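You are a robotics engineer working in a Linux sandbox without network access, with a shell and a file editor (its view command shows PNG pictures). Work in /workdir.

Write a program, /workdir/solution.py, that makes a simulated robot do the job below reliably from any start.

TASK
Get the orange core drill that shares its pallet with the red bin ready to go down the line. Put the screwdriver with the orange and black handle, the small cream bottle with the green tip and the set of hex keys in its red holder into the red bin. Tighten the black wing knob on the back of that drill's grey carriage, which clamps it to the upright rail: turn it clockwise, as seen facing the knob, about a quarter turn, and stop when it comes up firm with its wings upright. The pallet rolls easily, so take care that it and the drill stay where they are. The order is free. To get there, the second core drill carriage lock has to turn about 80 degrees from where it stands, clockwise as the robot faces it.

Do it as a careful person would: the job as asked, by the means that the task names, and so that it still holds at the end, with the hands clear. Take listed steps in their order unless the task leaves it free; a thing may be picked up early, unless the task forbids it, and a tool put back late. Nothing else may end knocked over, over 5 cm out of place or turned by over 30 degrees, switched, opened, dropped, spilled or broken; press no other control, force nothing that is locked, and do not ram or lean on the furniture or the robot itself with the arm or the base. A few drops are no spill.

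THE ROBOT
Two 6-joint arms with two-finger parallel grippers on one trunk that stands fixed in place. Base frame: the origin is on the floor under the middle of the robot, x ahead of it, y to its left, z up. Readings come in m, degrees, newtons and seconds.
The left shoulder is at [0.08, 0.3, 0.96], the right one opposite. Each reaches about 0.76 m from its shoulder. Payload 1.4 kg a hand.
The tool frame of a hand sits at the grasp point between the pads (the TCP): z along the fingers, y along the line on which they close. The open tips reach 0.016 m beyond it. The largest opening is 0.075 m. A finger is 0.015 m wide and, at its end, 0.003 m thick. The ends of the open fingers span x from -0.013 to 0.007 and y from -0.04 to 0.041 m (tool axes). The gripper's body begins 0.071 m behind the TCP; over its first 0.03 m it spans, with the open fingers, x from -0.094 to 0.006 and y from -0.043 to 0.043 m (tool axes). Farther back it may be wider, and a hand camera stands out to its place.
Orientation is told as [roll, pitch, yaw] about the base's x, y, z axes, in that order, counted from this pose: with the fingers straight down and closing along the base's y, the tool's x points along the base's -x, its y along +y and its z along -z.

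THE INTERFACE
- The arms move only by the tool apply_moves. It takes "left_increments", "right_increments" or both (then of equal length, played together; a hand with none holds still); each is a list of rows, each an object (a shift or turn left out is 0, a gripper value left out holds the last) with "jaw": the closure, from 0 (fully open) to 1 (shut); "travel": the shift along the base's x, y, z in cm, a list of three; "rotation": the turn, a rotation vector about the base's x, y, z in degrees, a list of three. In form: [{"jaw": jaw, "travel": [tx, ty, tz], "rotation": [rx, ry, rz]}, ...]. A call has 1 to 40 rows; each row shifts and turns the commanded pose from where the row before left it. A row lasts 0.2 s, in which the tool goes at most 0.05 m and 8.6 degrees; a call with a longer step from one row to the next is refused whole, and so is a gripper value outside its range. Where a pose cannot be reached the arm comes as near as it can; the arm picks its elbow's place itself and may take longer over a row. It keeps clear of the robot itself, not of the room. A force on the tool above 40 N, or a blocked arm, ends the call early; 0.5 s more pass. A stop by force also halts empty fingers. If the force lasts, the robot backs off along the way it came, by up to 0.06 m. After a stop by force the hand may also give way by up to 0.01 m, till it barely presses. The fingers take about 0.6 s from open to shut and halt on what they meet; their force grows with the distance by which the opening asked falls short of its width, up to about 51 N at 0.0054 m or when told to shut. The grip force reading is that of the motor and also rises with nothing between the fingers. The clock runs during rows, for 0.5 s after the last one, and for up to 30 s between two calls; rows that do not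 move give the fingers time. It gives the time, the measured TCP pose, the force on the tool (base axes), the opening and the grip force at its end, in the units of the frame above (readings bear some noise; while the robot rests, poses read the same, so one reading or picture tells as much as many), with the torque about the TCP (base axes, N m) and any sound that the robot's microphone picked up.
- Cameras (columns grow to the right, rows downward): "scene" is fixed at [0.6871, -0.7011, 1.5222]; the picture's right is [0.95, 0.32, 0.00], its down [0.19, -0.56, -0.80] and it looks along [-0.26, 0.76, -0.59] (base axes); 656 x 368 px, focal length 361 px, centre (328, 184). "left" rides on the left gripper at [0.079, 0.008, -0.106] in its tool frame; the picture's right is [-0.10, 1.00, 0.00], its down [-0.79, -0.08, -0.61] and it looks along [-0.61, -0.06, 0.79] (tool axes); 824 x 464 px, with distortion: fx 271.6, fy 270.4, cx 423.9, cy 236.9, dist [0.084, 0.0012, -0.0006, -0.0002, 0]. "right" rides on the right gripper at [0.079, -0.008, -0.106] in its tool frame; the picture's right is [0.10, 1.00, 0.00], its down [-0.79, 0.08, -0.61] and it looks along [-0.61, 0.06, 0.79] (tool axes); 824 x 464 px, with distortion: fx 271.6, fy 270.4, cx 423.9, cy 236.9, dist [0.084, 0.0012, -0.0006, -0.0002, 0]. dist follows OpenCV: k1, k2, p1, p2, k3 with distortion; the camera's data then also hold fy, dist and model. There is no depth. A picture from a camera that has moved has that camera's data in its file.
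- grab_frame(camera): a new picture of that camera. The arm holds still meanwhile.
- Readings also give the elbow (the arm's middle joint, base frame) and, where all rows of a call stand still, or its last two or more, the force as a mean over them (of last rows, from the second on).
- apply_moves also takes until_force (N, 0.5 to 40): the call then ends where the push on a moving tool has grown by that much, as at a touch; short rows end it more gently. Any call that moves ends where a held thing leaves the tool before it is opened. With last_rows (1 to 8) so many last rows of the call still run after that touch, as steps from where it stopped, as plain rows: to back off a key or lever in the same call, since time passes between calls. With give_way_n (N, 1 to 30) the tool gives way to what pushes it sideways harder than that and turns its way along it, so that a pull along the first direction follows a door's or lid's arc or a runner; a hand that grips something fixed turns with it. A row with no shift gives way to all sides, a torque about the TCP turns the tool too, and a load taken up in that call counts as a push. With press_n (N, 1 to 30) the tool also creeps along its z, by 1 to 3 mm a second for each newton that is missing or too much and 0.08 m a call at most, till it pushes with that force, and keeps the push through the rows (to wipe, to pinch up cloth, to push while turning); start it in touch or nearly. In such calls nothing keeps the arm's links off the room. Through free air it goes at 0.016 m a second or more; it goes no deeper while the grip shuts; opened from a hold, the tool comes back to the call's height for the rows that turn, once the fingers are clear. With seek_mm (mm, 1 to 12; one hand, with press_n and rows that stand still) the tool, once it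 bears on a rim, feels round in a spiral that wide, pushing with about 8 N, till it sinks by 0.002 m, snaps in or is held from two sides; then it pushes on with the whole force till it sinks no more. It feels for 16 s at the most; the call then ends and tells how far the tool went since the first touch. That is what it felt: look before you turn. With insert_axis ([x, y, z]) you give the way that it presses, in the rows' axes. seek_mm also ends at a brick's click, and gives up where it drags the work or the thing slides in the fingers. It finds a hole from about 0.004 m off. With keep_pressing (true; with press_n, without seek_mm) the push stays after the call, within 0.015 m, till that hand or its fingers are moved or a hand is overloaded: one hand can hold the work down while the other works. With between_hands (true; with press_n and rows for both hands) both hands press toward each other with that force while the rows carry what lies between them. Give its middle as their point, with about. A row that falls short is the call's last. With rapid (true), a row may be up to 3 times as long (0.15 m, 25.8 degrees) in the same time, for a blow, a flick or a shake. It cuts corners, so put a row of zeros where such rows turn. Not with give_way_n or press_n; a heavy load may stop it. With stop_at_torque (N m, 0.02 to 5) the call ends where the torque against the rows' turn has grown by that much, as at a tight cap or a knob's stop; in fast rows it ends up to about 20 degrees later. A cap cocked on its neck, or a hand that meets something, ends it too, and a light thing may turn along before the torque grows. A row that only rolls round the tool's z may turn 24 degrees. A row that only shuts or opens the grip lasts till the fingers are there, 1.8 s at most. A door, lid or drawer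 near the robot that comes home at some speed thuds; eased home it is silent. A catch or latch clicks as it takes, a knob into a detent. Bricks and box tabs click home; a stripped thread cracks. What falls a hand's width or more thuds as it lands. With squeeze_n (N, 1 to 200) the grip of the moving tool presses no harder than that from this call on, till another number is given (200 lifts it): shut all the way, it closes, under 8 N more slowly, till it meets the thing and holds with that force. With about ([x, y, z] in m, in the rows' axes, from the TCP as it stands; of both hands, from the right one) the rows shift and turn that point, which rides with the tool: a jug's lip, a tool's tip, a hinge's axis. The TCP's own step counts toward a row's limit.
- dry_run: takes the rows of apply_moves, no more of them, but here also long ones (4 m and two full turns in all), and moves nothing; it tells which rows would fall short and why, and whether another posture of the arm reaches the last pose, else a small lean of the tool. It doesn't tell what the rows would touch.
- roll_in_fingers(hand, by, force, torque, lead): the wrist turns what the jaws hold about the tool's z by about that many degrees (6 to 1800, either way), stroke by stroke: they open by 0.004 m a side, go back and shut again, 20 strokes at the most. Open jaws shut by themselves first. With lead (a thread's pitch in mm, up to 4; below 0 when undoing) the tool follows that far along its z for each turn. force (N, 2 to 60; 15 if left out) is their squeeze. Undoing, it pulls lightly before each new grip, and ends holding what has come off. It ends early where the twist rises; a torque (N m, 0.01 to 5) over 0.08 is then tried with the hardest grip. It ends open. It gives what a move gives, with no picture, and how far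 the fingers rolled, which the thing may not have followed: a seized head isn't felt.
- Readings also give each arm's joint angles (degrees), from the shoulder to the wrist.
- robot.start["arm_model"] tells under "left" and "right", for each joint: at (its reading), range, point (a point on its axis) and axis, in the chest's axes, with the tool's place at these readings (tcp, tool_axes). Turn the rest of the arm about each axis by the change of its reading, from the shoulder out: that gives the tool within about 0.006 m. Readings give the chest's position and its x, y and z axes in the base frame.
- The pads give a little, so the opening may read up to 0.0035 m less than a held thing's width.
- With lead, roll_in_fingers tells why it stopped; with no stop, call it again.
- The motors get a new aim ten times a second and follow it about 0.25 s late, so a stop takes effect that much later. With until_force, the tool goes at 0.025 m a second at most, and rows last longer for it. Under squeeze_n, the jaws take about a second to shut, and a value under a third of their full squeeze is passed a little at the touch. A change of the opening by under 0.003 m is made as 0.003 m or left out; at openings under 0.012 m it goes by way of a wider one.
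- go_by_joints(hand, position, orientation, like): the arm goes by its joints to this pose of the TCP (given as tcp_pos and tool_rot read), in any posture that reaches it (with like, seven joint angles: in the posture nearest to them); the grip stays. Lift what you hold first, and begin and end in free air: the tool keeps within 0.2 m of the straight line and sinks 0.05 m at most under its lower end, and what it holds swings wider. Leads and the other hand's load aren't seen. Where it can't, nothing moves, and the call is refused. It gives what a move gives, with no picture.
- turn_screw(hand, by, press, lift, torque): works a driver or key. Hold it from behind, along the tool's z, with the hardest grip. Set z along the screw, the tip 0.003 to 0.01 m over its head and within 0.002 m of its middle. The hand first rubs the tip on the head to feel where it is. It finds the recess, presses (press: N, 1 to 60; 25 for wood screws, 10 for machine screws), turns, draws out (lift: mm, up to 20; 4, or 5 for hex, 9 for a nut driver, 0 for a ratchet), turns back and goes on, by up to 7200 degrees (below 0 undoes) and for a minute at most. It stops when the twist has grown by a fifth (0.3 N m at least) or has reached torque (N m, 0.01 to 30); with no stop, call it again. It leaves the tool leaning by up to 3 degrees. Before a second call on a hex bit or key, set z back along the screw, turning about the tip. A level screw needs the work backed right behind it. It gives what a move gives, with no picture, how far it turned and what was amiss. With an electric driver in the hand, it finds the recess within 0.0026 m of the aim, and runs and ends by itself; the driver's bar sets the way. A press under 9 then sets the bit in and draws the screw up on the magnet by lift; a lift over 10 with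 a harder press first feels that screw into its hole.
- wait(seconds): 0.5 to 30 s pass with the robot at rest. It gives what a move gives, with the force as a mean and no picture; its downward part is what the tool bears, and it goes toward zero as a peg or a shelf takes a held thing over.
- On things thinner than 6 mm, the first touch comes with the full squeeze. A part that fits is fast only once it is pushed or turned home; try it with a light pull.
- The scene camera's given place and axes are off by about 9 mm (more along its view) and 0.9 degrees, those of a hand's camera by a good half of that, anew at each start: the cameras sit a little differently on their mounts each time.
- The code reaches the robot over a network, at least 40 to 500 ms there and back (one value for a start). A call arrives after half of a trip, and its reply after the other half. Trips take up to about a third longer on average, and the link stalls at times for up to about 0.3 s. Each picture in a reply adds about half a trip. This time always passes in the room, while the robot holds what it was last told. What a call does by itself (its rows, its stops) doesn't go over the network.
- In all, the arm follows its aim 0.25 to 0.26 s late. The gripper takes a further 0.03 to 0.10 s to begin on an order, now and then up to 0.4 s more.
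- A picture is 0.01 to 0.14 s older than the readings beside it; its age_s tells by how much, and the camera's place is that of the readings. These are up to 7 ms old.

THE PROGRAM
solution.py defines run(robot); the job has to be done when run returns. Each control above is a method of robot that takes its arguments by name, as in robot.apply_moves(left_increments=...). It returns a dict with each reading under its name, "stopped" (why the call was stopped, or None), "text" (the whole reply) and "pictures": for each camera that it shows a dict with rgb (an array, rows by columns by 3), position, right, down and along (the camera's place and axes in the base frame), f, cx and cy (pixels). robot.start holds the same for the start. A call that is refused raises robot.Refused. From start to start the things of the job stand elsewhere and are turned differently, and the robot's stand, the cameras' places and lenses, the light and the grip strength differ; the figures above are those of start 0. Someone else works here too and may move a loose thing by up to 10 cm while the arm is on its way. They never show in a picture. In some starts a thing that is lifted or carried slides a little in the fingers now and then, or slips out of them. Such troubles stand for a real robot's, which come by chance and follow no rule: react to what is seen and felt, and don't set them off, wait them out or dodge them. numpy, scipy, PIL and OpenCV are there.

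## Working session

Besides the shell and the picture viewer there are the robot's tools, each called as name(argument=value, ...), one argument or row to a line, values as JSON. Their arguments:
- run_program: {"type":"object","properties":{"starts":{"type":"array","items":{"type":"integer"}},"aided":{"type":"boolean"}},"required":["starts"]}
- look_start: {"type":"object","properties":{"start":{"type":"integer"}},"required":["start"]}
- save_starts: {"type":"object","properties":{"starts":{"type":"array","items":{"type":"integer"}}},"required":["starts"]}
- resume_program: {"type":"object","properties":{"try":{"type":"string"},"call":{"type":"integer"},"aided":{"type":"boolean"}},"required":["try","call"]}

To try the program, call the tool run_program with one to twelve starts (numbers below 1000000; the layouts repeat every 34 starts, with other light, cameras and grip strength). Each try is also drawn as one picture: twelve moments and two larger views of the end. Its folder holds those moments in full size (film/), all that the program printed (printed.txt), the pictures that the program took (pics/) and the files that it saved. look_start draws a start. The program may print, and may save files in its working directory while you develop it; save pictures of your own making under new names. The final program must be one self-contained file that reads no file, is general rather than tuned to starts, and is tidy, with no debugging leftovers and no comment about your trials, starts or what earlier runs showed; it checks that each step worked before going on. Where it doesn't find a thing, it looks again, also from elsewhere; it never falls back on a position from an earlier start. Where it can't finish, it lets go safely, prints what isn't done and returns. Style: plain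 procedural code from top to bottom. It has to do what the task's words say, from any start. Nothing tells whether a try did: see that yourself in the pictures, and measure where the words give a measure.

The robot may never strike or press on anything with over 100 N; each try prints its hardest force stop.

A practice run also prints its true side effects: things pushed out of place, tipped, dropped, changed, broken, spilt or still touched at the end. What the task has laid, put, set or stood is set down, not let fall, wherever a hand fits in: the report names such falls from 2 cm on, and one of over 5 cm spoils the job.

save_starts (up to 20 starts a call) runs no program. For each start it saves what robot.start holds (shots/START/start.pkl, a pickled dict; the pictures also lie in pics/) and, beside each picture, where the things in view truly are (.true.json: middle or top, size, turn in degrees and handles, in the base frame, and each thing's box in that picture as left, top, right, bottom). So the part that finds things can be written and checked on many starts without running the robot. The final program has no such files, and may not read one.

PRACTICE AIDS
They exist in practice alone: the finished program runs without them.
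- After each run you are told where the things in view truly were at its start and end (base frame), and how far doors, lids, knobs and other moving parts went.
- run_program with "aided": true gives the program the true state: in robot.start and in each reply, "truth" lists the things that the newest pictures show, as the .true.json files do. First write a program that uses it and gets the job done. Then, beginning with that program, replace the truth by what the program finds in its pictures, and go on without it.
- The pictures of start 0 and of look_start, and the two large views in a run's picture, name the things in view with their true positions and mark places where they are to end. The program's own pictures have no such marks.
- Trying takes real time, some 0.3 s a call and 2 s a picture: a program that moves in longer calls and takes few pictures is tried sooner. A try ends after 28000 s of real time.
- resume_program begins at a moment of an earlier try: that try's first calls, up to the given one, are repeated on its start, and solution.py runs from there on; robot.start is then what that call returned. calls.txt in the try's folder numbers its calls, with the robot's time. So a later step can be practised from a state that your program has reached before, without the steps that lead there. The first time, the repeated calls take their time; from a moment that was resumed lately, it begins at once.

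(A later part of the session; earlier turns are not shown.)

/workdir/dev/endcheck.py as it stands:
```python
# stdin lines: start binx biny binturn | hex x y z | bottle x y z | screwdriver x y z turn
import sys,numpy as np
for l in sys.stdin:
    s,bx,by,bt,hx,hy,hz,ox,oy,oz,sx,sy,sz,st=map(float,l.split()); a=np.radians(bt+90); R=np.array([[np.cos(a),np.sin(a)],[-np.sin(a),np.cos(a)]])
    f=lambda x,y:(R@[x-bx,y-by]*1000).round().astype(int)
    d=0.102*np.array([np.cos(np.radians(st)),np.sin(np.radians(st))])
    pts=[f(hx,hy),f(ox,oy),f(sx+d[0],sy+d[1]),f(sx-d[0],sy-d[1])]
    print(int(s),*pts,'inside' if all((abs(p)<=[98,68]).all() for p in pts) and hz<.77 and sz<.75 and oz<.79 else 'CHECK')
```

run_program(
  starts=[3050,3051,3052,3053,3054,3055,3056,3057,3058,3059],
)

```text
start 3050: the program ran to its end; ended at 275 s after 119 calls; force stops 0; side effects: none; picture: runs/033_start3050/film.png
truly, at the start (base frame, m): hex key set middle [0.52, -0.01, 0.734], turned 0.0 degrees; parts bin middle [0.48, 0.16, 0.755], turned 95.0 degrees; threadlock bottle middle [0.57, -0.101, 0.782], turned 111.0 degrees; cross screwdriver middle [0.521, -0.232, 0.735], turned -135.0 degrees; second core drill carriage lock middle [0.654, -0.042, 1.094], turned to 90.0 degrees (shut 0.0, open 180.0); conveyor roller middle [0.745, -0.265, 0.637], turned to -0.0 degrees (shut 0.0, open 360.0); conveyor roller middle [0.745, 0.362, 0.637], turned to -0.0 degrees (shut 0.0, open 360.0); conveyor roller middle [0.745, 0.235, 0.637], turned to -0.0 degrees (shut 0.0, open 360.0); conveyor roller middle [0.745, -0.39, 0.637], turned to 0.0 degrees (shut 0.0, open 360.0); core drill middle [0.77, -0.04, 1.13], turned 1.0 degrees
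truly, at the end (base frame, m): hex key set middle [0.438, 0.159, 0.745], turned -117.0 degrees; parts bin middle [0.48, 0.159, 0.755], turned 95.0 degrees; threadlock bottle middle [0.479, 0.125, 0.786], turned 72.0 degrees; cross screwdriver middle [0.486, 0.17, 0.739], turned 153.0 degrees; second core drill carriage lock middle [0.654, -0.042, 1.093], turned to 180.0 degrees (shut 0.0, open 180.0)
truly, parts that move: second core drill carriage lock turns from 0 (shut) to 180 (open) degrees: 90 at the start, 90 to 180 on the way, 180 at the end; conveyor roller turns from 0 (shut) to 360 (open) degrees: -0 at the start, -0.6 to -0 on the way, -0.6 at the end; conveyor roller turns from 0 (shut) to 360 (open) degrees: -0 at the start, -0 to -0 on the way, -0 at the end; conveyor roller turns from 0 (shut) to 360 (open) degrees: -0 at the start, -0.6 to -0 on the way, -0.6 at the end; conveyor roller turns from 0 (shut) to 360 (open) degrees: 0 at the start, 0 to 0 on the way, 0 at the end; second core drill feed shaft turns from 0 (shut) to 360 (open) degrees: 1.3 at the start, 1.3 to 2.3 on the way, 2.3 at the end; second core drill switch turns from -25 (shut) to 25 (open) degrees: -25 at the start, -25 to -25 on the way, -25 at the end; second core drill carriage slides from 0 (shut) to 256 (open) mm: -0.3 at the start, -0.6 to -0.3 on the way, -0.6 at the end

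start 3051: the program ran to its end; ended at 447 s after 197 calls; force stops 0; side effects: none; picture: runs/033_start3051/film.png
truly, at the start (base frame, m): hex key set middle [0.57, 0.04, 0.734], turned 0.0 degrees; parts bin middle [0.574, 0.209, 0.755], turned 34.0 degrees; threadlock bottle middle [0.471, 0.046, 0.782], turned 157.0 degrees; cross screwdriver middle [0.581, -0.205, 0.735], turned 97.0 degrees; second core drill carriage lock middle [0.704, 0.008, 1.094], turned to 90.0 degrees (shut 0.0, open 180.0)
truly, at the end (base frame, m): hex key set middle [0.601, 0.177, 0.747], turned 22.0 degrees; parts bin middle [0.575, 0.21, 0.755], turned 35.0 degrees; threadlock bottle middle [0.579, 0.258, 0.786], turned -178.0 degrees; cross screwdriver middle [0.572, 0.205, 0.739], turned -30.0 degrees; second core drill carriage lock middle [0.704, 0.009, 1.093], turned to 180.0 degrees (shut 0.0, open 180.0)
truly, parts that move: second core drill carriage lock turns from 0 (shut) to 180 (open) degrees: 90 at the start, 85.5 to 180 on the way, 180 at the end; second core drill feed shaft turns from 0 (shut) to 360 (open) degrees: 1.3 at the start, 1.3 to 2.6 on the way, 2.6 at the end; second core drill switch turns from -25 (shut) to 25 (open) degrees: -25 at the start, -25 to -25 on the way, -25 at the end; second core drill carriage slides from 0 (shut) to 256 (open) mm: -0.3 at the start, -0.6 to -0.3 on the way, -0.6 at the end; second pallet turntable turns from 0 (shut) to 360 (open) degrees: -0 at the start, -0 to -0 on the way, -0 at the end; second core drill water valve turns from 0 (shut) to 80 (open) degrees: 0 at the start, 0 to 0.1 on the way, 0.1 at the end; third core drill carriage lock turns from 0 (shut) to 180 (open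) degrees: 0 at the start, 0 to 0 on the way, 0 at the end; conveyor roller turns from 0 (shut) to 360 (open) degrees: -0 at the start, -0 to 2.3 on the way, 2.3 at the end
Trying again: the hex keys slipped out.

start 3052: the program ran to its end; ended at 654 s after 257 calls; force stops 0; side effects: none; picture: runs/033_start3052/film.png
truly, at the start (base frame, m): hex key set middle [0.564, -0.048, 0.734], turned -107.0 degrees; parts bin middle [0.512, 0.136, 0.755], turned -170.0 degrees; threadlock bottle middle [0.666, -0.026, 0.782], turned -46.0 degrees; cross screwdriver middle [0.559, -0.218, 0.735], turned -12.0 degrees; second core drill carriage lock middle [0.704, -0.042, 1.094], turned to 90.0 degrees (shut 0.0, open 180.0)
truly, at the end (base frame, m): hex key set middle [0.525, 0.099, 0.746], turned -172.0 degrees; parts bin middle [0.512, 0.137, 0.755], turned -170.0 degrees; threadlock bottle middle [0.528, 0.191, 0.786], turned -38.0 degrees; cross screwdriver middle [0.52, 0.137, 0.739], turned -49.0 degrees; second core drill carriage lock middle [0.704, -0.042, 1.093], turned to 180.0 degrees (shut 0.0, open 180.0)
truly, parts that move: second core drill carriage lock turns from 0 (shut) to 180 (open) degrees: 90 at the start, 90 to 180 on the way, 180 at the end; second core drill feed shaft turns from 0 (shut) to 360 (open) degrees: 1.3 at the start, 1.3 to 2.5 on the way, 2.5 at the end; second core drill switch turns from -25 (shut) to 25 (open) degrees: -25 at the start, -25 to -25 on the way, -25 at the end; second core drill carriage slides from 0 (shut) to 256 (open) mm: -0.3 at the start, -0.6 to -0.3 on the way, -0.6 at the end; second core drill water valve turns from 0 (shut) to 80 (open) degrees: 0 at the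 start, 0 to 0.1 on the way, 0.1 at the end; second pallet turntable turns from 0 (shut) to 360 (open) degrees: -0 at the start, -0.1 to -0 on the way, -0.1 at the end; third core drill carriage lock turns from 0 (shut) to 180 (open) degrees: 0 at the start, 0 to 0 on the way, 0 at the end; conveyor roller turns from 0 (shut) to 360 (open) degrees: -0 at the start, -0 to 0.4 on the way, 0.4 at the end
Trying again: the screwdriver slipped out.
Trying again: the screwdriver slipped out.
Trying again: the screwdriver slipped out.
Trying again: the screwdriver slipped out.

start 3053: the program ran to its end; ended at 413 s after 193 calls; force stops 0; side effects: none; picture: runs/033_start3053/film.png
truly, at the start (base frame, m): hex key set middle [0.557, -0.015, 0.734], turned 83.0 degrees; parts bin middle [0.538, 0.185, 0.755], turned -104.0 degrees; threadlock bottle middle [0.441, -0.124, 0.782], turned -80.0 degrees; cross screwdriver middle [0.581, -0.233, 0.735], turned 49.0 degrees; second core drill carriage lock middle [0.654, -0.042, 1.094], turned to 90.0 degrees (shut 0.0, open 180.0); conveyor roller middle [0.745, -0.265, 0.637], turned to -0.0 degrees (shut 0.0, open 360.0); conveyor roller middle [0.745, 0.235, 0.637], turned to -0.0 degrees (shut 0.0, open 360.0); conveyor roller middle [0.745, 0.362, 0.637], turned to -0.0 degrees (shut 0.0, open 360.0); conveyor roller middle [0.745, -0.39, 0.637], turned to 0.0 degrees (shut 0.0, open 360.0); core drill middle [0.77, -0.04, 1.13], turned 1.0 degrees
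truly, at the end (base frame, m): hex key set middle [0.502, 0.165, 0.738], turned -25.0 degrees; parts bin middle [0.538, 0.185, 0.755], turned -104.0 degrees; threadlock bottle middle [0.592, 0.198, 0.786], turned 19.0 degrees; cross screwdriver middle [0.543, 0.19, 0.739], turned -44.0 degrees; second core drill carriage lock middle [0.654, -0.042, 1.093], turned to 180.0 degrees (shut 0.0, open 180.0); core drill middle [0.8, 0.615, 1.13], turned -2.0 degrees
truly, parts that move: second core drill carriage lock turns from 0 (shut) to 180 (open) degrees: 90 at the start, 90 to 180 on the way, 180 at the end; conveyor roller turns from 0 (shut) to 360 (open) degrees: -0 at the start, -0 to 0.2 on the way, 0.2 at the end; conveyor roller turns from 0 (shut) to 360 (open) degrees: -0 at the start, -0 to 0.2 on the way, 0.2 at the end; conveyor roller turns from 0 (shut) to 360 (open) degrees: -0 at the start, -0 to 0.1 on the way, 0.1 at the end; conveyor roller turns from 0 (shut) to 360 (open) degrees: 0 at the start, 0 to 0 on the way, 0 at the end; second core drill feed shaft turns from 0 (shut) to 360 (open) degrees: 1.3 at the start, 1.3 to 2.4 on the way, 2.4 at the end; second core drill carriage slides from 0 (shut) to 256 (open) mm: -0.3 at the start, -0.6 to -0.3 on the way, -0.6 at the end; second core drill switch turns from -25 (shut) to 25 (open) degrees: -25 at the start, -25 to -25 on the way, -25 at the end
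Trying again: the place of the hex keys has changed.

start 3054: the program ran to its end; ended at 701 s after 278 calls; force stops 0; side effects: none; picture: runs/033_start3054/film.png
truly, at the start (base frame, m): hex key set middle [0.576, -0.008, 0.734], turned -173.0 degrees; parts bin middle [0.507, 0.154, 0.755], turned 93.0 degrees; threadlock bottle middle [0.45, -0.018, 0.782], turned -3.0 degrees; cross screwdriver middle [0.502, -0.176, 0.735], turned -127.0 degrees; second core drill carriage lock middle [0.654, 0.008, 1.094], turned to 90.0 degrees (shut 0.0, open 180.0); conveyor roller middle [0.745, 0.285, 0.637], turned to -0.0 degrees (shut 0.0, open 360.0); conveyor roller middle [0.745, -0.34, 0.637], turned to 0.0 degrees (shut 0.0, open 360.0); conveyor roller middle [0.745, -0.215, 0.637], turned to -0.0 degrees (shut 0.0, open 360.0); conveyor roller middle [0.745, 0.412, 0.637], turned to -0.0 degrees (shut 0.0, open 360.0); conveyor roller middle [0.745, 0.16, 0.637], turned to -0.0 degrees (shut 0.0, open 360.0)
truly, at the end (base frame, m): hex key set middle [0.56, 0.161, 0.745], turned 102.0 degrees; parts bin middle [0.507, 0.155, 0.755], turned 93.0 degrees; threadlock bottle middle [0.462, 0.125, 0.786], turned -128.0 degrees; cross screwdriver middle [0.514, 0.161, 0.739], turned -25.0 degrees; second core drill carriage lock middle [0.654, 0.009, 1.093], turned to 180.0 degrees (shut 0.0, open 180.0); core drill middle [0.8, 0.665, 1.13], turned -2.0 degrees
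truly, parts that move: second core drill carriage lock turns from 0 (shut) to 180 (open) degrees: 90 at the start, 90 to 180 on the way, 180 at the end; conveyor roller turns from 0 (shut) to 360 (open) degrees: -0 at the start, -0 to 1.6 on the way, 1.6 at the end; conveyor roller turns from 0 (shut) to 360 (open) degrees: 0 at the start, 0 to 0 on the way, 0 at the end; conveyor roller turns from 0 (shut) to 360 (open) degrees: -0 at the start, -0 to 1.6 on the way, 1.6 at the end; conveyor roller turns from 0 (shut) to 360 (open) degrees: -0 at the start, -0 to -0 on the way, -0 at the end; conveyor roller turns from 0 (shut) to 360 (open) degrees: -0 at the start, -0 to 1.6 on the way, 1.6 at the end; second core drill feed shaft turns from 0 (shut) to 360 (open) degrees: 1.3 at the start, 1.3 to 2.5 on the way, 2.5 at the end; second core drill carriage slides from 0 (shut) to 256 (open) mm: -0.3 at the start, -0.6 to -0.3 on the way, -0.6 at the end
Trying again: the screwdriver slipped out.
Trying again: the screwdriver slipped out.
Trying again: the screwdriver slipped out.
Trying again: the hex keys slipped out.

start 3055: the program ran to its end; ended at 350 s after 168 calls; force stops 0; side effects: none; picture: runs/033_start3055/film.png
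truly, at the start (base frame, m): hex key set middle [0.496, -0.025, 0.734], turned 92.0 degrees; parts bin middle [0.55, 0.232, 0.755], turned -73.0 degrees; threadlock bottle middle [0.481, -0.156, 0.782], turned 123.0 degrees; cross screwdriver middle [0.572, -0.22, 0.735], turned 98.0 degrees; second core drill carriage lock middle [0.704, 0.008, 1.094], turned to 90.0 degrees (shut 0.0, open 180.0)
truly, at the end (base frame, m): hex key set middle [0.513, 0.217, 0.746], turned 78.0 degrees; parts bin middle [0.55, 0.229, 0.755], turned -73.0 degrees; threadlock bottle middle [0.597, 0.261, 0.786], turned 115.0 degrees; cross screwdriver middle [0.553, 0.235, 0.739], turned 161.0 degrees; second core drill carriage lock middle [0.704, 0.005, 1.093], turned to 180.0 degrees (shut 0.0, open 180.0)
truly, parts that move: second core drill carriage lock turns from 0 (shut) to 180 (open) degrees: 90 at the start, 90 to 180 on the way, 180 at the end; second core drill feed shaft turns from 0 (shut) to 360 (open) degrees: 1.3 at the start, 1.3 to 2.3 on the way, 2.3 at the end; second core drill switch turns from -25 (shut) to 25 (open) degrees: -25 at the start, -25 to -25 on the way, -25 at the end; second core drill carriage slides from 0 (shut) to 256 (open) mm: -0.3 at the start, -0.5 to -0.3 on the way, -0.5 at the end; second pallet turntable turns from 0 (shut) to 360 (open) degrees: -0 at the start, -0 to -0 on the way, 0 at the end; conveyor roller turns from 0 (shut) to 360 (open) degrees: -0 at the start, -0 to -0 on the way, -0 at the end; second core drill water valve turns from 0 (shut) to 80 (open) degrees: 0 at the start, 0 to 0.1 on the way, 0.1 at the end; third core drill carriage lock turns from 0 (shut) to 180 (open) degrees: 0 at the start, 0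 to 0 on the way, 0 at the end
Trying again: the place of the screwdriver has changed.

start 3056: the program ran to its end; ended at 229 s after 114 calls; force stops 0; side effects: none; picture: runs/033_start3056/film.png
truly, at the start (base frame, m): hex key set middle [0.596, -0.075, 0.734], turned -5.0 degrees; parts bin middle [0.516, 0.05, 0.755], turned -96.0 degrees; threadlock bottle middle [0.503, -0.094, 0.782], turned -112.0 degrees; cross screwdriver middle [0.546, -0.286, 0.735], turned 48.0 degrees; second core drill carriage lock middle [0.704, -0.092, 1.094], turned to 90.0 degrees (shut 0.0, open 180.0)
truly, at the end (base frame, m): hex key set middle [0.553, 0.051, 0.746], turned 43.0 degrees; parts bin middle [0.516, 0.051, 0.755], turned -96.0 degrees; threadlock bottle middle [0.469, 0.035, 0.786], turned -105.0 degrees; cross screwdriver middle [0.514, 0.046, 0.739], turned -41.0 degrees; second core drill carriage lock middle [0.704, -0.092, 1.093], turned to 180.0 degrees (shut 0.0, open 180.0)
truly, parts that move: second core drill carriage lock turns from 0 (shut) to 180 (open) degrees: 90 at the start, 90 to 180 on the way, 180 at the end; second core drill feed shaft turns from 0 (shut) to 360 (open) degrees: 1.3 at the start, 1.3 to 2.3 on the way, 2.3 at the end; second core drill switch turns from -25 (shut) to 25 (open) degrees: -25 at the start, -25 to -25 on the way, -25 at the end; second core drill carriage slides from 0 (shut) to 256 (open) mm: -0.3 at the start, -0.5 to -0.3 on the way, -0.5 at the end; conveyor roller turns from 0 (shut) to 360 (open) degrees: -0 at the start, -0 to 0.4 on the way, 0.4 at the end; conveyor roller turns from 0 (shut) to 360 (open) degrees: -0 at the start, -0 to 0.4 on the way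, 0.4 at the end; second pallet turntable turns from 0 (shut) to 360 (open) degrees: -0 at the start, -0.1 to -0 on the way, -0.1 at the end; third core drill carriage lock turns from 0 (shut) to 180 (open) degrees: 0 at the start, 0 to 0 on the way, 0 at the end

start 3057: the program ran to its end; ended at 281 s after 122 calls; force stops 0; side effects: none; picture: runs/033_start3057/film.png
truly, at the start (base frame, m): hex key set middle [0.538, -0.026, 0.734], turned 99.0 degrees; parts bin middle [0.452, 0.191, 0.755], turned 96.0 degrees; threadlock bottle middle [0.469, 0.01, 0.782], turned 72.0 degrees; cross screwdriver middle [0.465, -0.233, 0.735], turned -8.0 degrees; second core drill carriage lock middle [0.604, 0.008, 1.094], turned to 90.0 degrees (shut 0.0, open 180.0); conveyor roller middle [0.695, 0.285, 0.637], turned to -0.0 degrees (shut 0.0, open 360.0); conveyor roller middle [0.695, -0.34, 0.637], turned to 0.0 degrees (shut 0.0, open 360.0); conveyor roller middle [0.695, -0.215, 0.637], turned to -0.0 degrees (shut 0.0, open 360.0); conveyor roller middle [0.695, 0.412, 0.637], turned to -0.0 degrees (shut 0.0, open 360.0); conveyor roller middle [0.695, 0.16, 0.637], turned to -0.0 degrees (shut 0.0, open 360.0); conveyor roller middle [0.695, -0.465, 0.637], turned to 0.0 degrees (shut 0.0, open 360.0); core drill middle [0.72, 0.01, 1.13], turned 1.0 degrees; conveyor roller middle [0.695, -0.09, 0.637], turned to -0.0 degrees (shut 0.0, open 360.0)
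truly, at the end (base frame, m): hex key set middle [0.49, 0.195, 0.747], turned 106.0 degrees; parts bin middle [0.453, 0.193, 0.755], turned 96.0 degrees; threadlock bottle middle [0.408, 0.217, 0.786], turned 131.0 degrees; cross screwdriver middle [0.457, 0.193, 0.739], turned 38.0 degrees; second core drill carriage lock middle [0.604, 0.009, 1.093], turned to 179.8 degrees (shut 0.0, open 180.0); third core drill carriage lock middle [0.634, 0.669, 1.09], turned to 0.0 degrees (shut 0.0, open 180.0); conveyor roller middle [0.695, 0.412, 0.637], turned to -0.0 degrees (shut 0.0, open 360.0); conveyor roller middle [0.695, -0.465, 0.637], turned to 0.0 degrees (shut 0.0, open 360.0); third pallet turntable middle [0.695, 0.652, 0.708], turned to -0.0 degrees (shut 0.0, open 360.0); conveyor roller middle [0.695, -0.34, 0.637], turned to 0.0 degrees (shut 0.0, open 360.0)
truly, parts that move: second core drill carriage lock turns from 0 (shut) to 180 (open) degrees: 90 at the start, 90 to 180 on the way, 179.8 at the end; conveyor roller turns from 0 (shut) to 360 (open) degrees: -0 at the start, -0 to 1.5 on the way, 1.5 at the end; conveyor roller turns from 0 (shut) to 360 (open) degrees: 0 at the start, 0 to 0 on the way, 0 at the end; conveyor roller turns from 0 (shut) to 360 (open) degrees: -0 at the start, -0 to 1.5 on the way, 1.5 at the end; conveyor roller turns from 0 (shut) to 360 (open) degrees: -0 at the start, -0 to -0 on the way, -0 at the end; conveyor roller turns from 0 (shut) to 360 (open) degrees: -0 at the start, -0 to 1.5 on the way, 1.5 at the end; conveyor roller turns from 0 (shut) to 360 (open) degrees: 0 at the start, 0 to 0 on the way, 0 at the end; conveyor roller turns from 0 (shut) to 360 (open) degrees: -0 at the start, -0 to -0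 on the way, -0 at the end

start 3058: the program ran to its end; ended at 239 s after 120 calls; force stops 0; side effects: none; picture: runs/033_start3058/film.png
truly, at the start (base frame, m): hex key set middle [0.6, -0.054, 0.734], turned 156.0 degrees; parts bin middle [0.505, 0.119, 0.755], turned -79.0 degrees; threadlock bottle middle [0.438, -0.095, 0.782], turned -11.0 degrees; cross screwdriver middle [0.54, -0.187, 0.735], turned 174.0 degrees; second core drill carriage lock middle [0.654, -0.042, 1.094], turned to 90.0 degrees (shut 0.0, open 180.0); conveyor roller middle [0.745, -0.265, 0.637], turned to -0.0 degrees (shut 0.0, open 360.0); conveyor roller middle [0.745, 0.362, 0.637], turned to -0.0 degrees (shut 0.0, open 360.0); conveyor roller middle [0.745, 0.235, 0.637], turned to -0.0 degrees (shut 0.0, open 360.0); conveyor roller middle [0.745, -0.39, 0.637], turned to 0.0 degrees (shut 0.0, open 360.0); core drill middle [0.77, -0.04, 1.13], turned 1.0 degrees
truly, at the end (base frame, m): hex key set middle [0.455, 0.11, 0.744], turned 82.0 degrees; parts bin middle [0.505, 0.118, 0.755], turned -79.0 degrees; threadlock bottle middle [0.507, 0.087, 0.786], turned -28.0 degrees; cross screwdriver middle [0.513, 0.13, 0.739], turned 156.0 degrees; second core drill carriage lock middle [0.654, -0.043, 1.093], turned to 179.9 degrees (shut 0.0, open 180.0)
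truly, parts that move: second core drill carriage lock turns from 0 (shut) to 180 (open) degrees: 90 at the start, 90 to 180 on the way, 179.9 at the end; conveyor roller turns from 0 (shut) to 360 (open) degrees: -0 at the start, -1 to -0 on the way, -1 at the end; conveyor roller turns from 0 (shut) to 360 (open) degrees: -0 at the start, -0 to -0 on the way, -0 at the end; conveyor roller turns from 0 (shut) to 360 (open) degrees: -0 at the start, -1 to -0 on the way, -1 at the end; conveyor roller turns from 0 (shut) to 360 (open) degrees: 0 at the start, 0 to 0 on the way, 0 at the end; second core drill feed shaft turns from 0 (shut) to 360 (open) degrees: 1.3 at the start, 1.3 to 2.2 on the way, 2.2 at the end; second core drill switch turns from -25 (shut) to 25 (open) degrees: -25 at the start, -25 to -25 on the way, -25 at the end; second core drill carriage slides from 0 (shut) to 256 (open) mm: -0.3 at the start, -0.5 to -0.3 on the way, -0.5 at the end

start 3059: the program ran to its end; ended at 326 s after 142 calls; force stops 0; side effects: none; picture: runs/033_start3059/film.png
truly, at the start (base frame, m): hex key set middle [0.568, -0.103, 0.734], turned -92.0 degrees; parts bin middle [0.592, 0.082, 0.755], turned -93.0 degrees; threadlock bottle middle [0.514, -0.083, 0.782], turned -176.0 degrees; cross screwdriver middle [0.462, -0.234, 0.735], turned 122.0 degrees; second core drill carriage lock middle [0.654, -0.092, 1.094], turned to 90.0 degrees (shut 0.0, open 180.0); core drill middle [0.77, -0.09, 1.13], turned 1.0 degrees; conveyor roller middle [0.745, -0.315, 0.637], turned to -0.0 degrees (shut 0.0, open 360.0); conveyor roller middle [0.745, 0.312, 0.637], turned to -0.0 degrees (shut 0.0, open 360.0); second pallet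 turntable middle [0.745, -0.11, 0.708], turned to -0.0 degrees (shut 0.0, open 360.0); conveyor roller middle [0.745, -0.19, 0.637], turned to -0.0 degrees (shut 0.0, open 360.0); conveyor roller middle [0.745, 0.185, 0.637], turned to -0.0 degrees (shut 0.0, open 360.0); conveyor roller middle [0.745, -0.44, 0.637], turned to 0.0 degrees (shut 0.0, open 360.0); conveyor roller middle [0.745, 0.437, 0.637], turned to -0.0 degrees (shut 0.0, open 360.0)
truly, at the end (base frame, m): hex key set middle [0.633, 0.068, 0.752], turned 173.0 degrees; parts bin middle [0.592, 0.082, 0.755], turned -93.0 degrees; threadlock bottle middle [0.549, 0.062, 0.786], turned -147.0 degrees; cross screwdriver middle [0.596, 0.079, 0.739], turned -33.0 degrees; second core drill carriage lock middle [0.654, -0.092, 1.093], turned to 180.0 degrees (shut 0.0, open 180.0); core drill middle [0.8, 0.565, 1.13], turned -2.0 degrees; third pallet turntable middle [0.745, 0.552, 0.708], turned to -0.0 degrees (shut 0.0, open 360.0)
truly, parts that move: second core drill carriage lock turns from 0 (shut) to 180 (open) degrees: 90 at the start, 90 to 180 on the way, 180 at the end; conveyor roller turns from 0 (shut) to 360 (open) degrees: -0 at the start, -0.3 to -0 on the way, -0.2 at the end; conveyor roller turns from 0 (shut) to 360 (open) degrees: -0 at the start, -0 to -0 on the way, -0 at the end; second pallet turntable turns from 0 (shut) to 360 (open) degrees: -0 at the start, -0 to 0.1 on the way, 0.1 at the end; conveyor roller turns from 0 (shut) to 360 (open) degrees: -0 at the start, -0.3 to -0 on the way, -0.2 at the end; conveyor roller turns from 0 (shut) to 360 (open) degrees: -0 at the start, -0.2 to -0 on the way, -0.2 at the end; conveyor roller turns from 0 (shut)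 to 360 (open) degrees: 0 at the start, 0 to 0 on the way, 0 at the end; conveyor roller turns from 0 (shut) to 360 (open) degrees: -0 at the start, -0 to -0 on the way, -0 at the end
```

```bash
cd /workdir && python dev/endcheck.py <<'E'
3050 0.48 0.159 95 0.438 0.159 0.745 0.479 0.125 0.786 0.486 0.17 0.739 153
3051 0.575 0.21 35 0.601 0.177 0.747 0.579 0.258 0.786 0.572 0.205 0.739 -30
3052 0.512 0.137 -170 0.525 0.099 0.746 0.528 0.191 0.786 0.52 0.137 0.739 -49
3053 0.538 0.185 -104 0.502 0.165 0.738 0.592 0.198 0.786 0.543 0.19 0.739 -44
3054 0.507 0.155 93 0.56 0.161 0.745 0.462 0.125 0.786 0.514 0.161 0.739 -25
3055 0.55 0.229 -73 0.513 0.217 0.746 0.597 0.261 0.786 0.553 0.235 0.739 161
3056 0.516 0.051 -96 0.553 0.051 0.746 0.469 0.035 0.786 0.514 0.046 0.739 -41
3057 0.453 0.193 96 0.49 0.195 0.747 0.408 0.217 0.786 0.457 0.193 0.739 38
3058 0.505 0.118 -79 0.455 0.11 0.744 0.507 0.087 0.786 0.513 0.13 0.739 156
3059 0.592 0.082 -93 0.633 0.068 0.752 0.549 0.062 0.786 0.596 0.079 0.739 -33
E
cat runs/03[123]_start*/printed.txt | sort | uniq -c; grep -l slipped runs/03[123]_start*/printed.txt; cmp solution.py runs/033_start3059/solution.py && echo same; grep -n "open(\|pickle\|truth\|HOOK\|imwrite" solution.py
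```

```text
3050 [42 -4] [ 4 34] [ 80 -64] [-93  44] inside
3051 [-42  -2] [ 37 -31] [-95 -38] [90 48] inside
3052 [40  6] [-50  25] [89 60] [-86 -45] inside
3053 [-30 -28] [49 26] [ 92 -45] [-85  57] inside
3054 [-53  -3] [47 28] [-97  42] [ 83 -54] inside
3055 [-39  -1] [54 17] [-78  65] [ 87 -55] inside
3056 [37  4] [-45 -21] [ 82 -64] [-85  53] inside
3057 [-37   2] [ 42 -29] [-90 -54] [83 54] inside
3058 [-51   2] [ -4 -31] [-73  69] [ 94 -48] CHECK
3059 [ 42 -12] [-42 -22] [ 92 -54] [-84  48] inside
      1 Trying again: something was in the way of the bottle.
      5 Trying again: the hex keys slipped out.
      1 Trying again: the place of the bottle has changed.
      1 Trying again: the place of the hex keys has changed.
      4 Trying again: the place of the screwdriver has changed.
      9 Trying again: the screwdriver slipped out.
runs/031_start3026/printed.txt
runs/031_start3031/printed.txt
runs/031_start3035/printed.txt
runs/031_start3036/printed.txt
runs/033_start3051/printed.txt
runs/033_start3052/printed.txt
runs/033_start3054/printed.txt
same
```

View /workdir/runs/033_start3052/film.png

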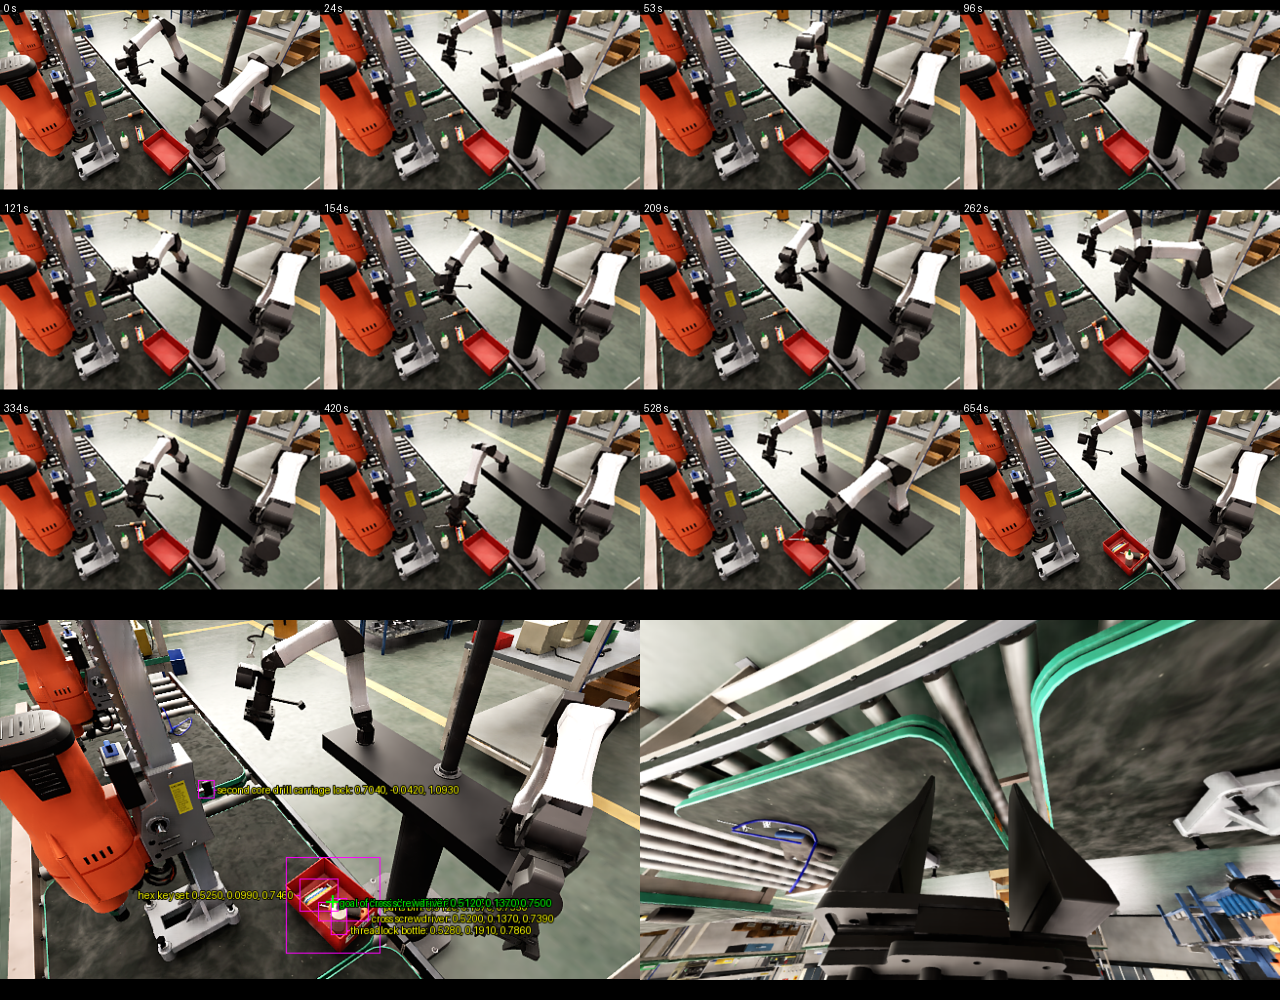

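View /workdir/runs/033_start3054/film.png

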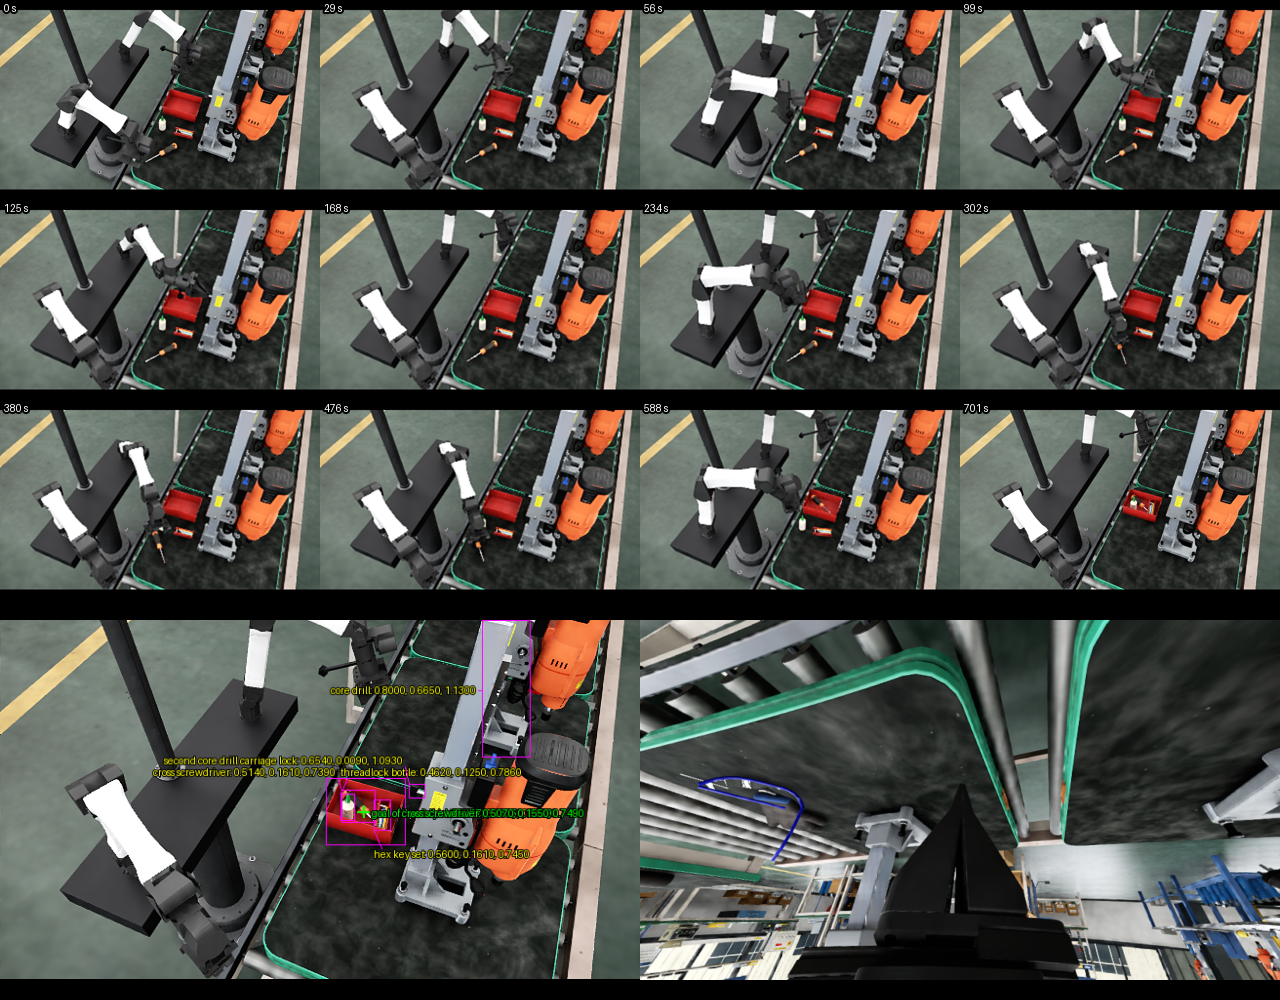

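```bash
cd /workdir && cmp solution.py old/solution_run031.py && echo same && wc -l solution.py && python3 -m py_compile solution.py && echo compiles && grep -nE "open\(|pickle|np\.load|imread|imwrite|\.save\(|truth|import " solution.py; ls runs | tail -40; cat runs/033_start3058/printed.txt | tail -30
```

```text
same
1615 solution.py
compiles
9:from collections import Counter
10:from contextlib import suppress
11:from functools import cache
12:from types import SimpleNamespace
14:import cv2
15:import numpy as np
16:from numpy.linalg import inv, norm
17:from scipy.spatial.transform import Rotation
029_start2031
029_start2036
030_start2010
030_start2014
030_start2023
030_start2031
031_start3026
031_start3027
031_start3028
031_start3029
031_start3030
031_start3031
031_start3032
031_start3033
031_start3034
031_start3035
031_start3036
031_start3037
032_start3038
032_start3039
032_start3040
032_start3041
032_start3042
032_start3043
032_start3044
032_start3045
032_start3046
032_start3047
032_start3048
032_start3049
033_start3050
033_start3051
033_start3052
033_start3053
033_start3054
033_start3055
033_start3056
033_start3057
033_start3058
033_start3059
```

View /workdir/runs/033_start3058/film.png

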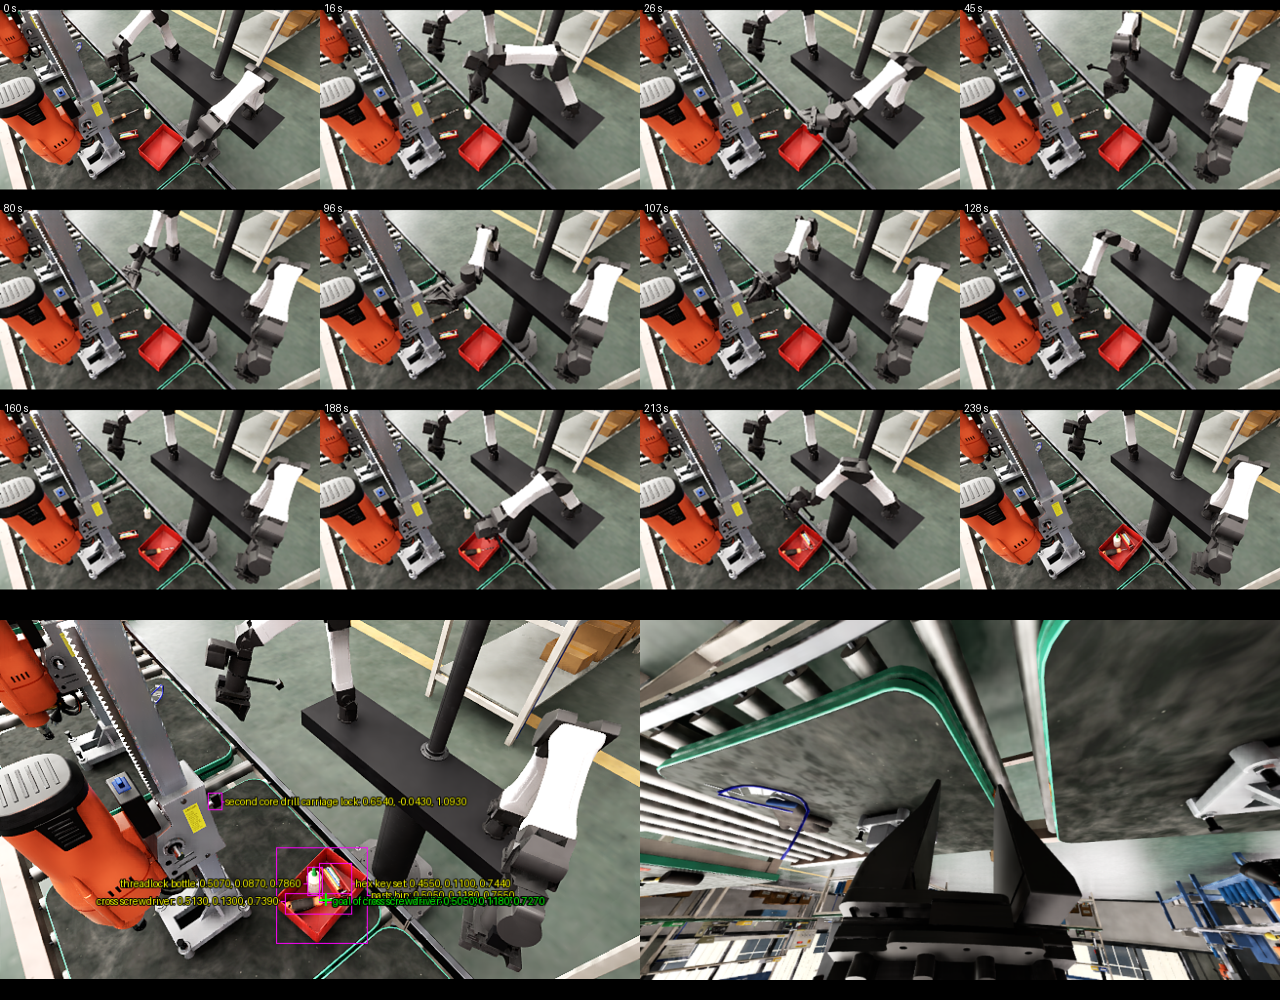

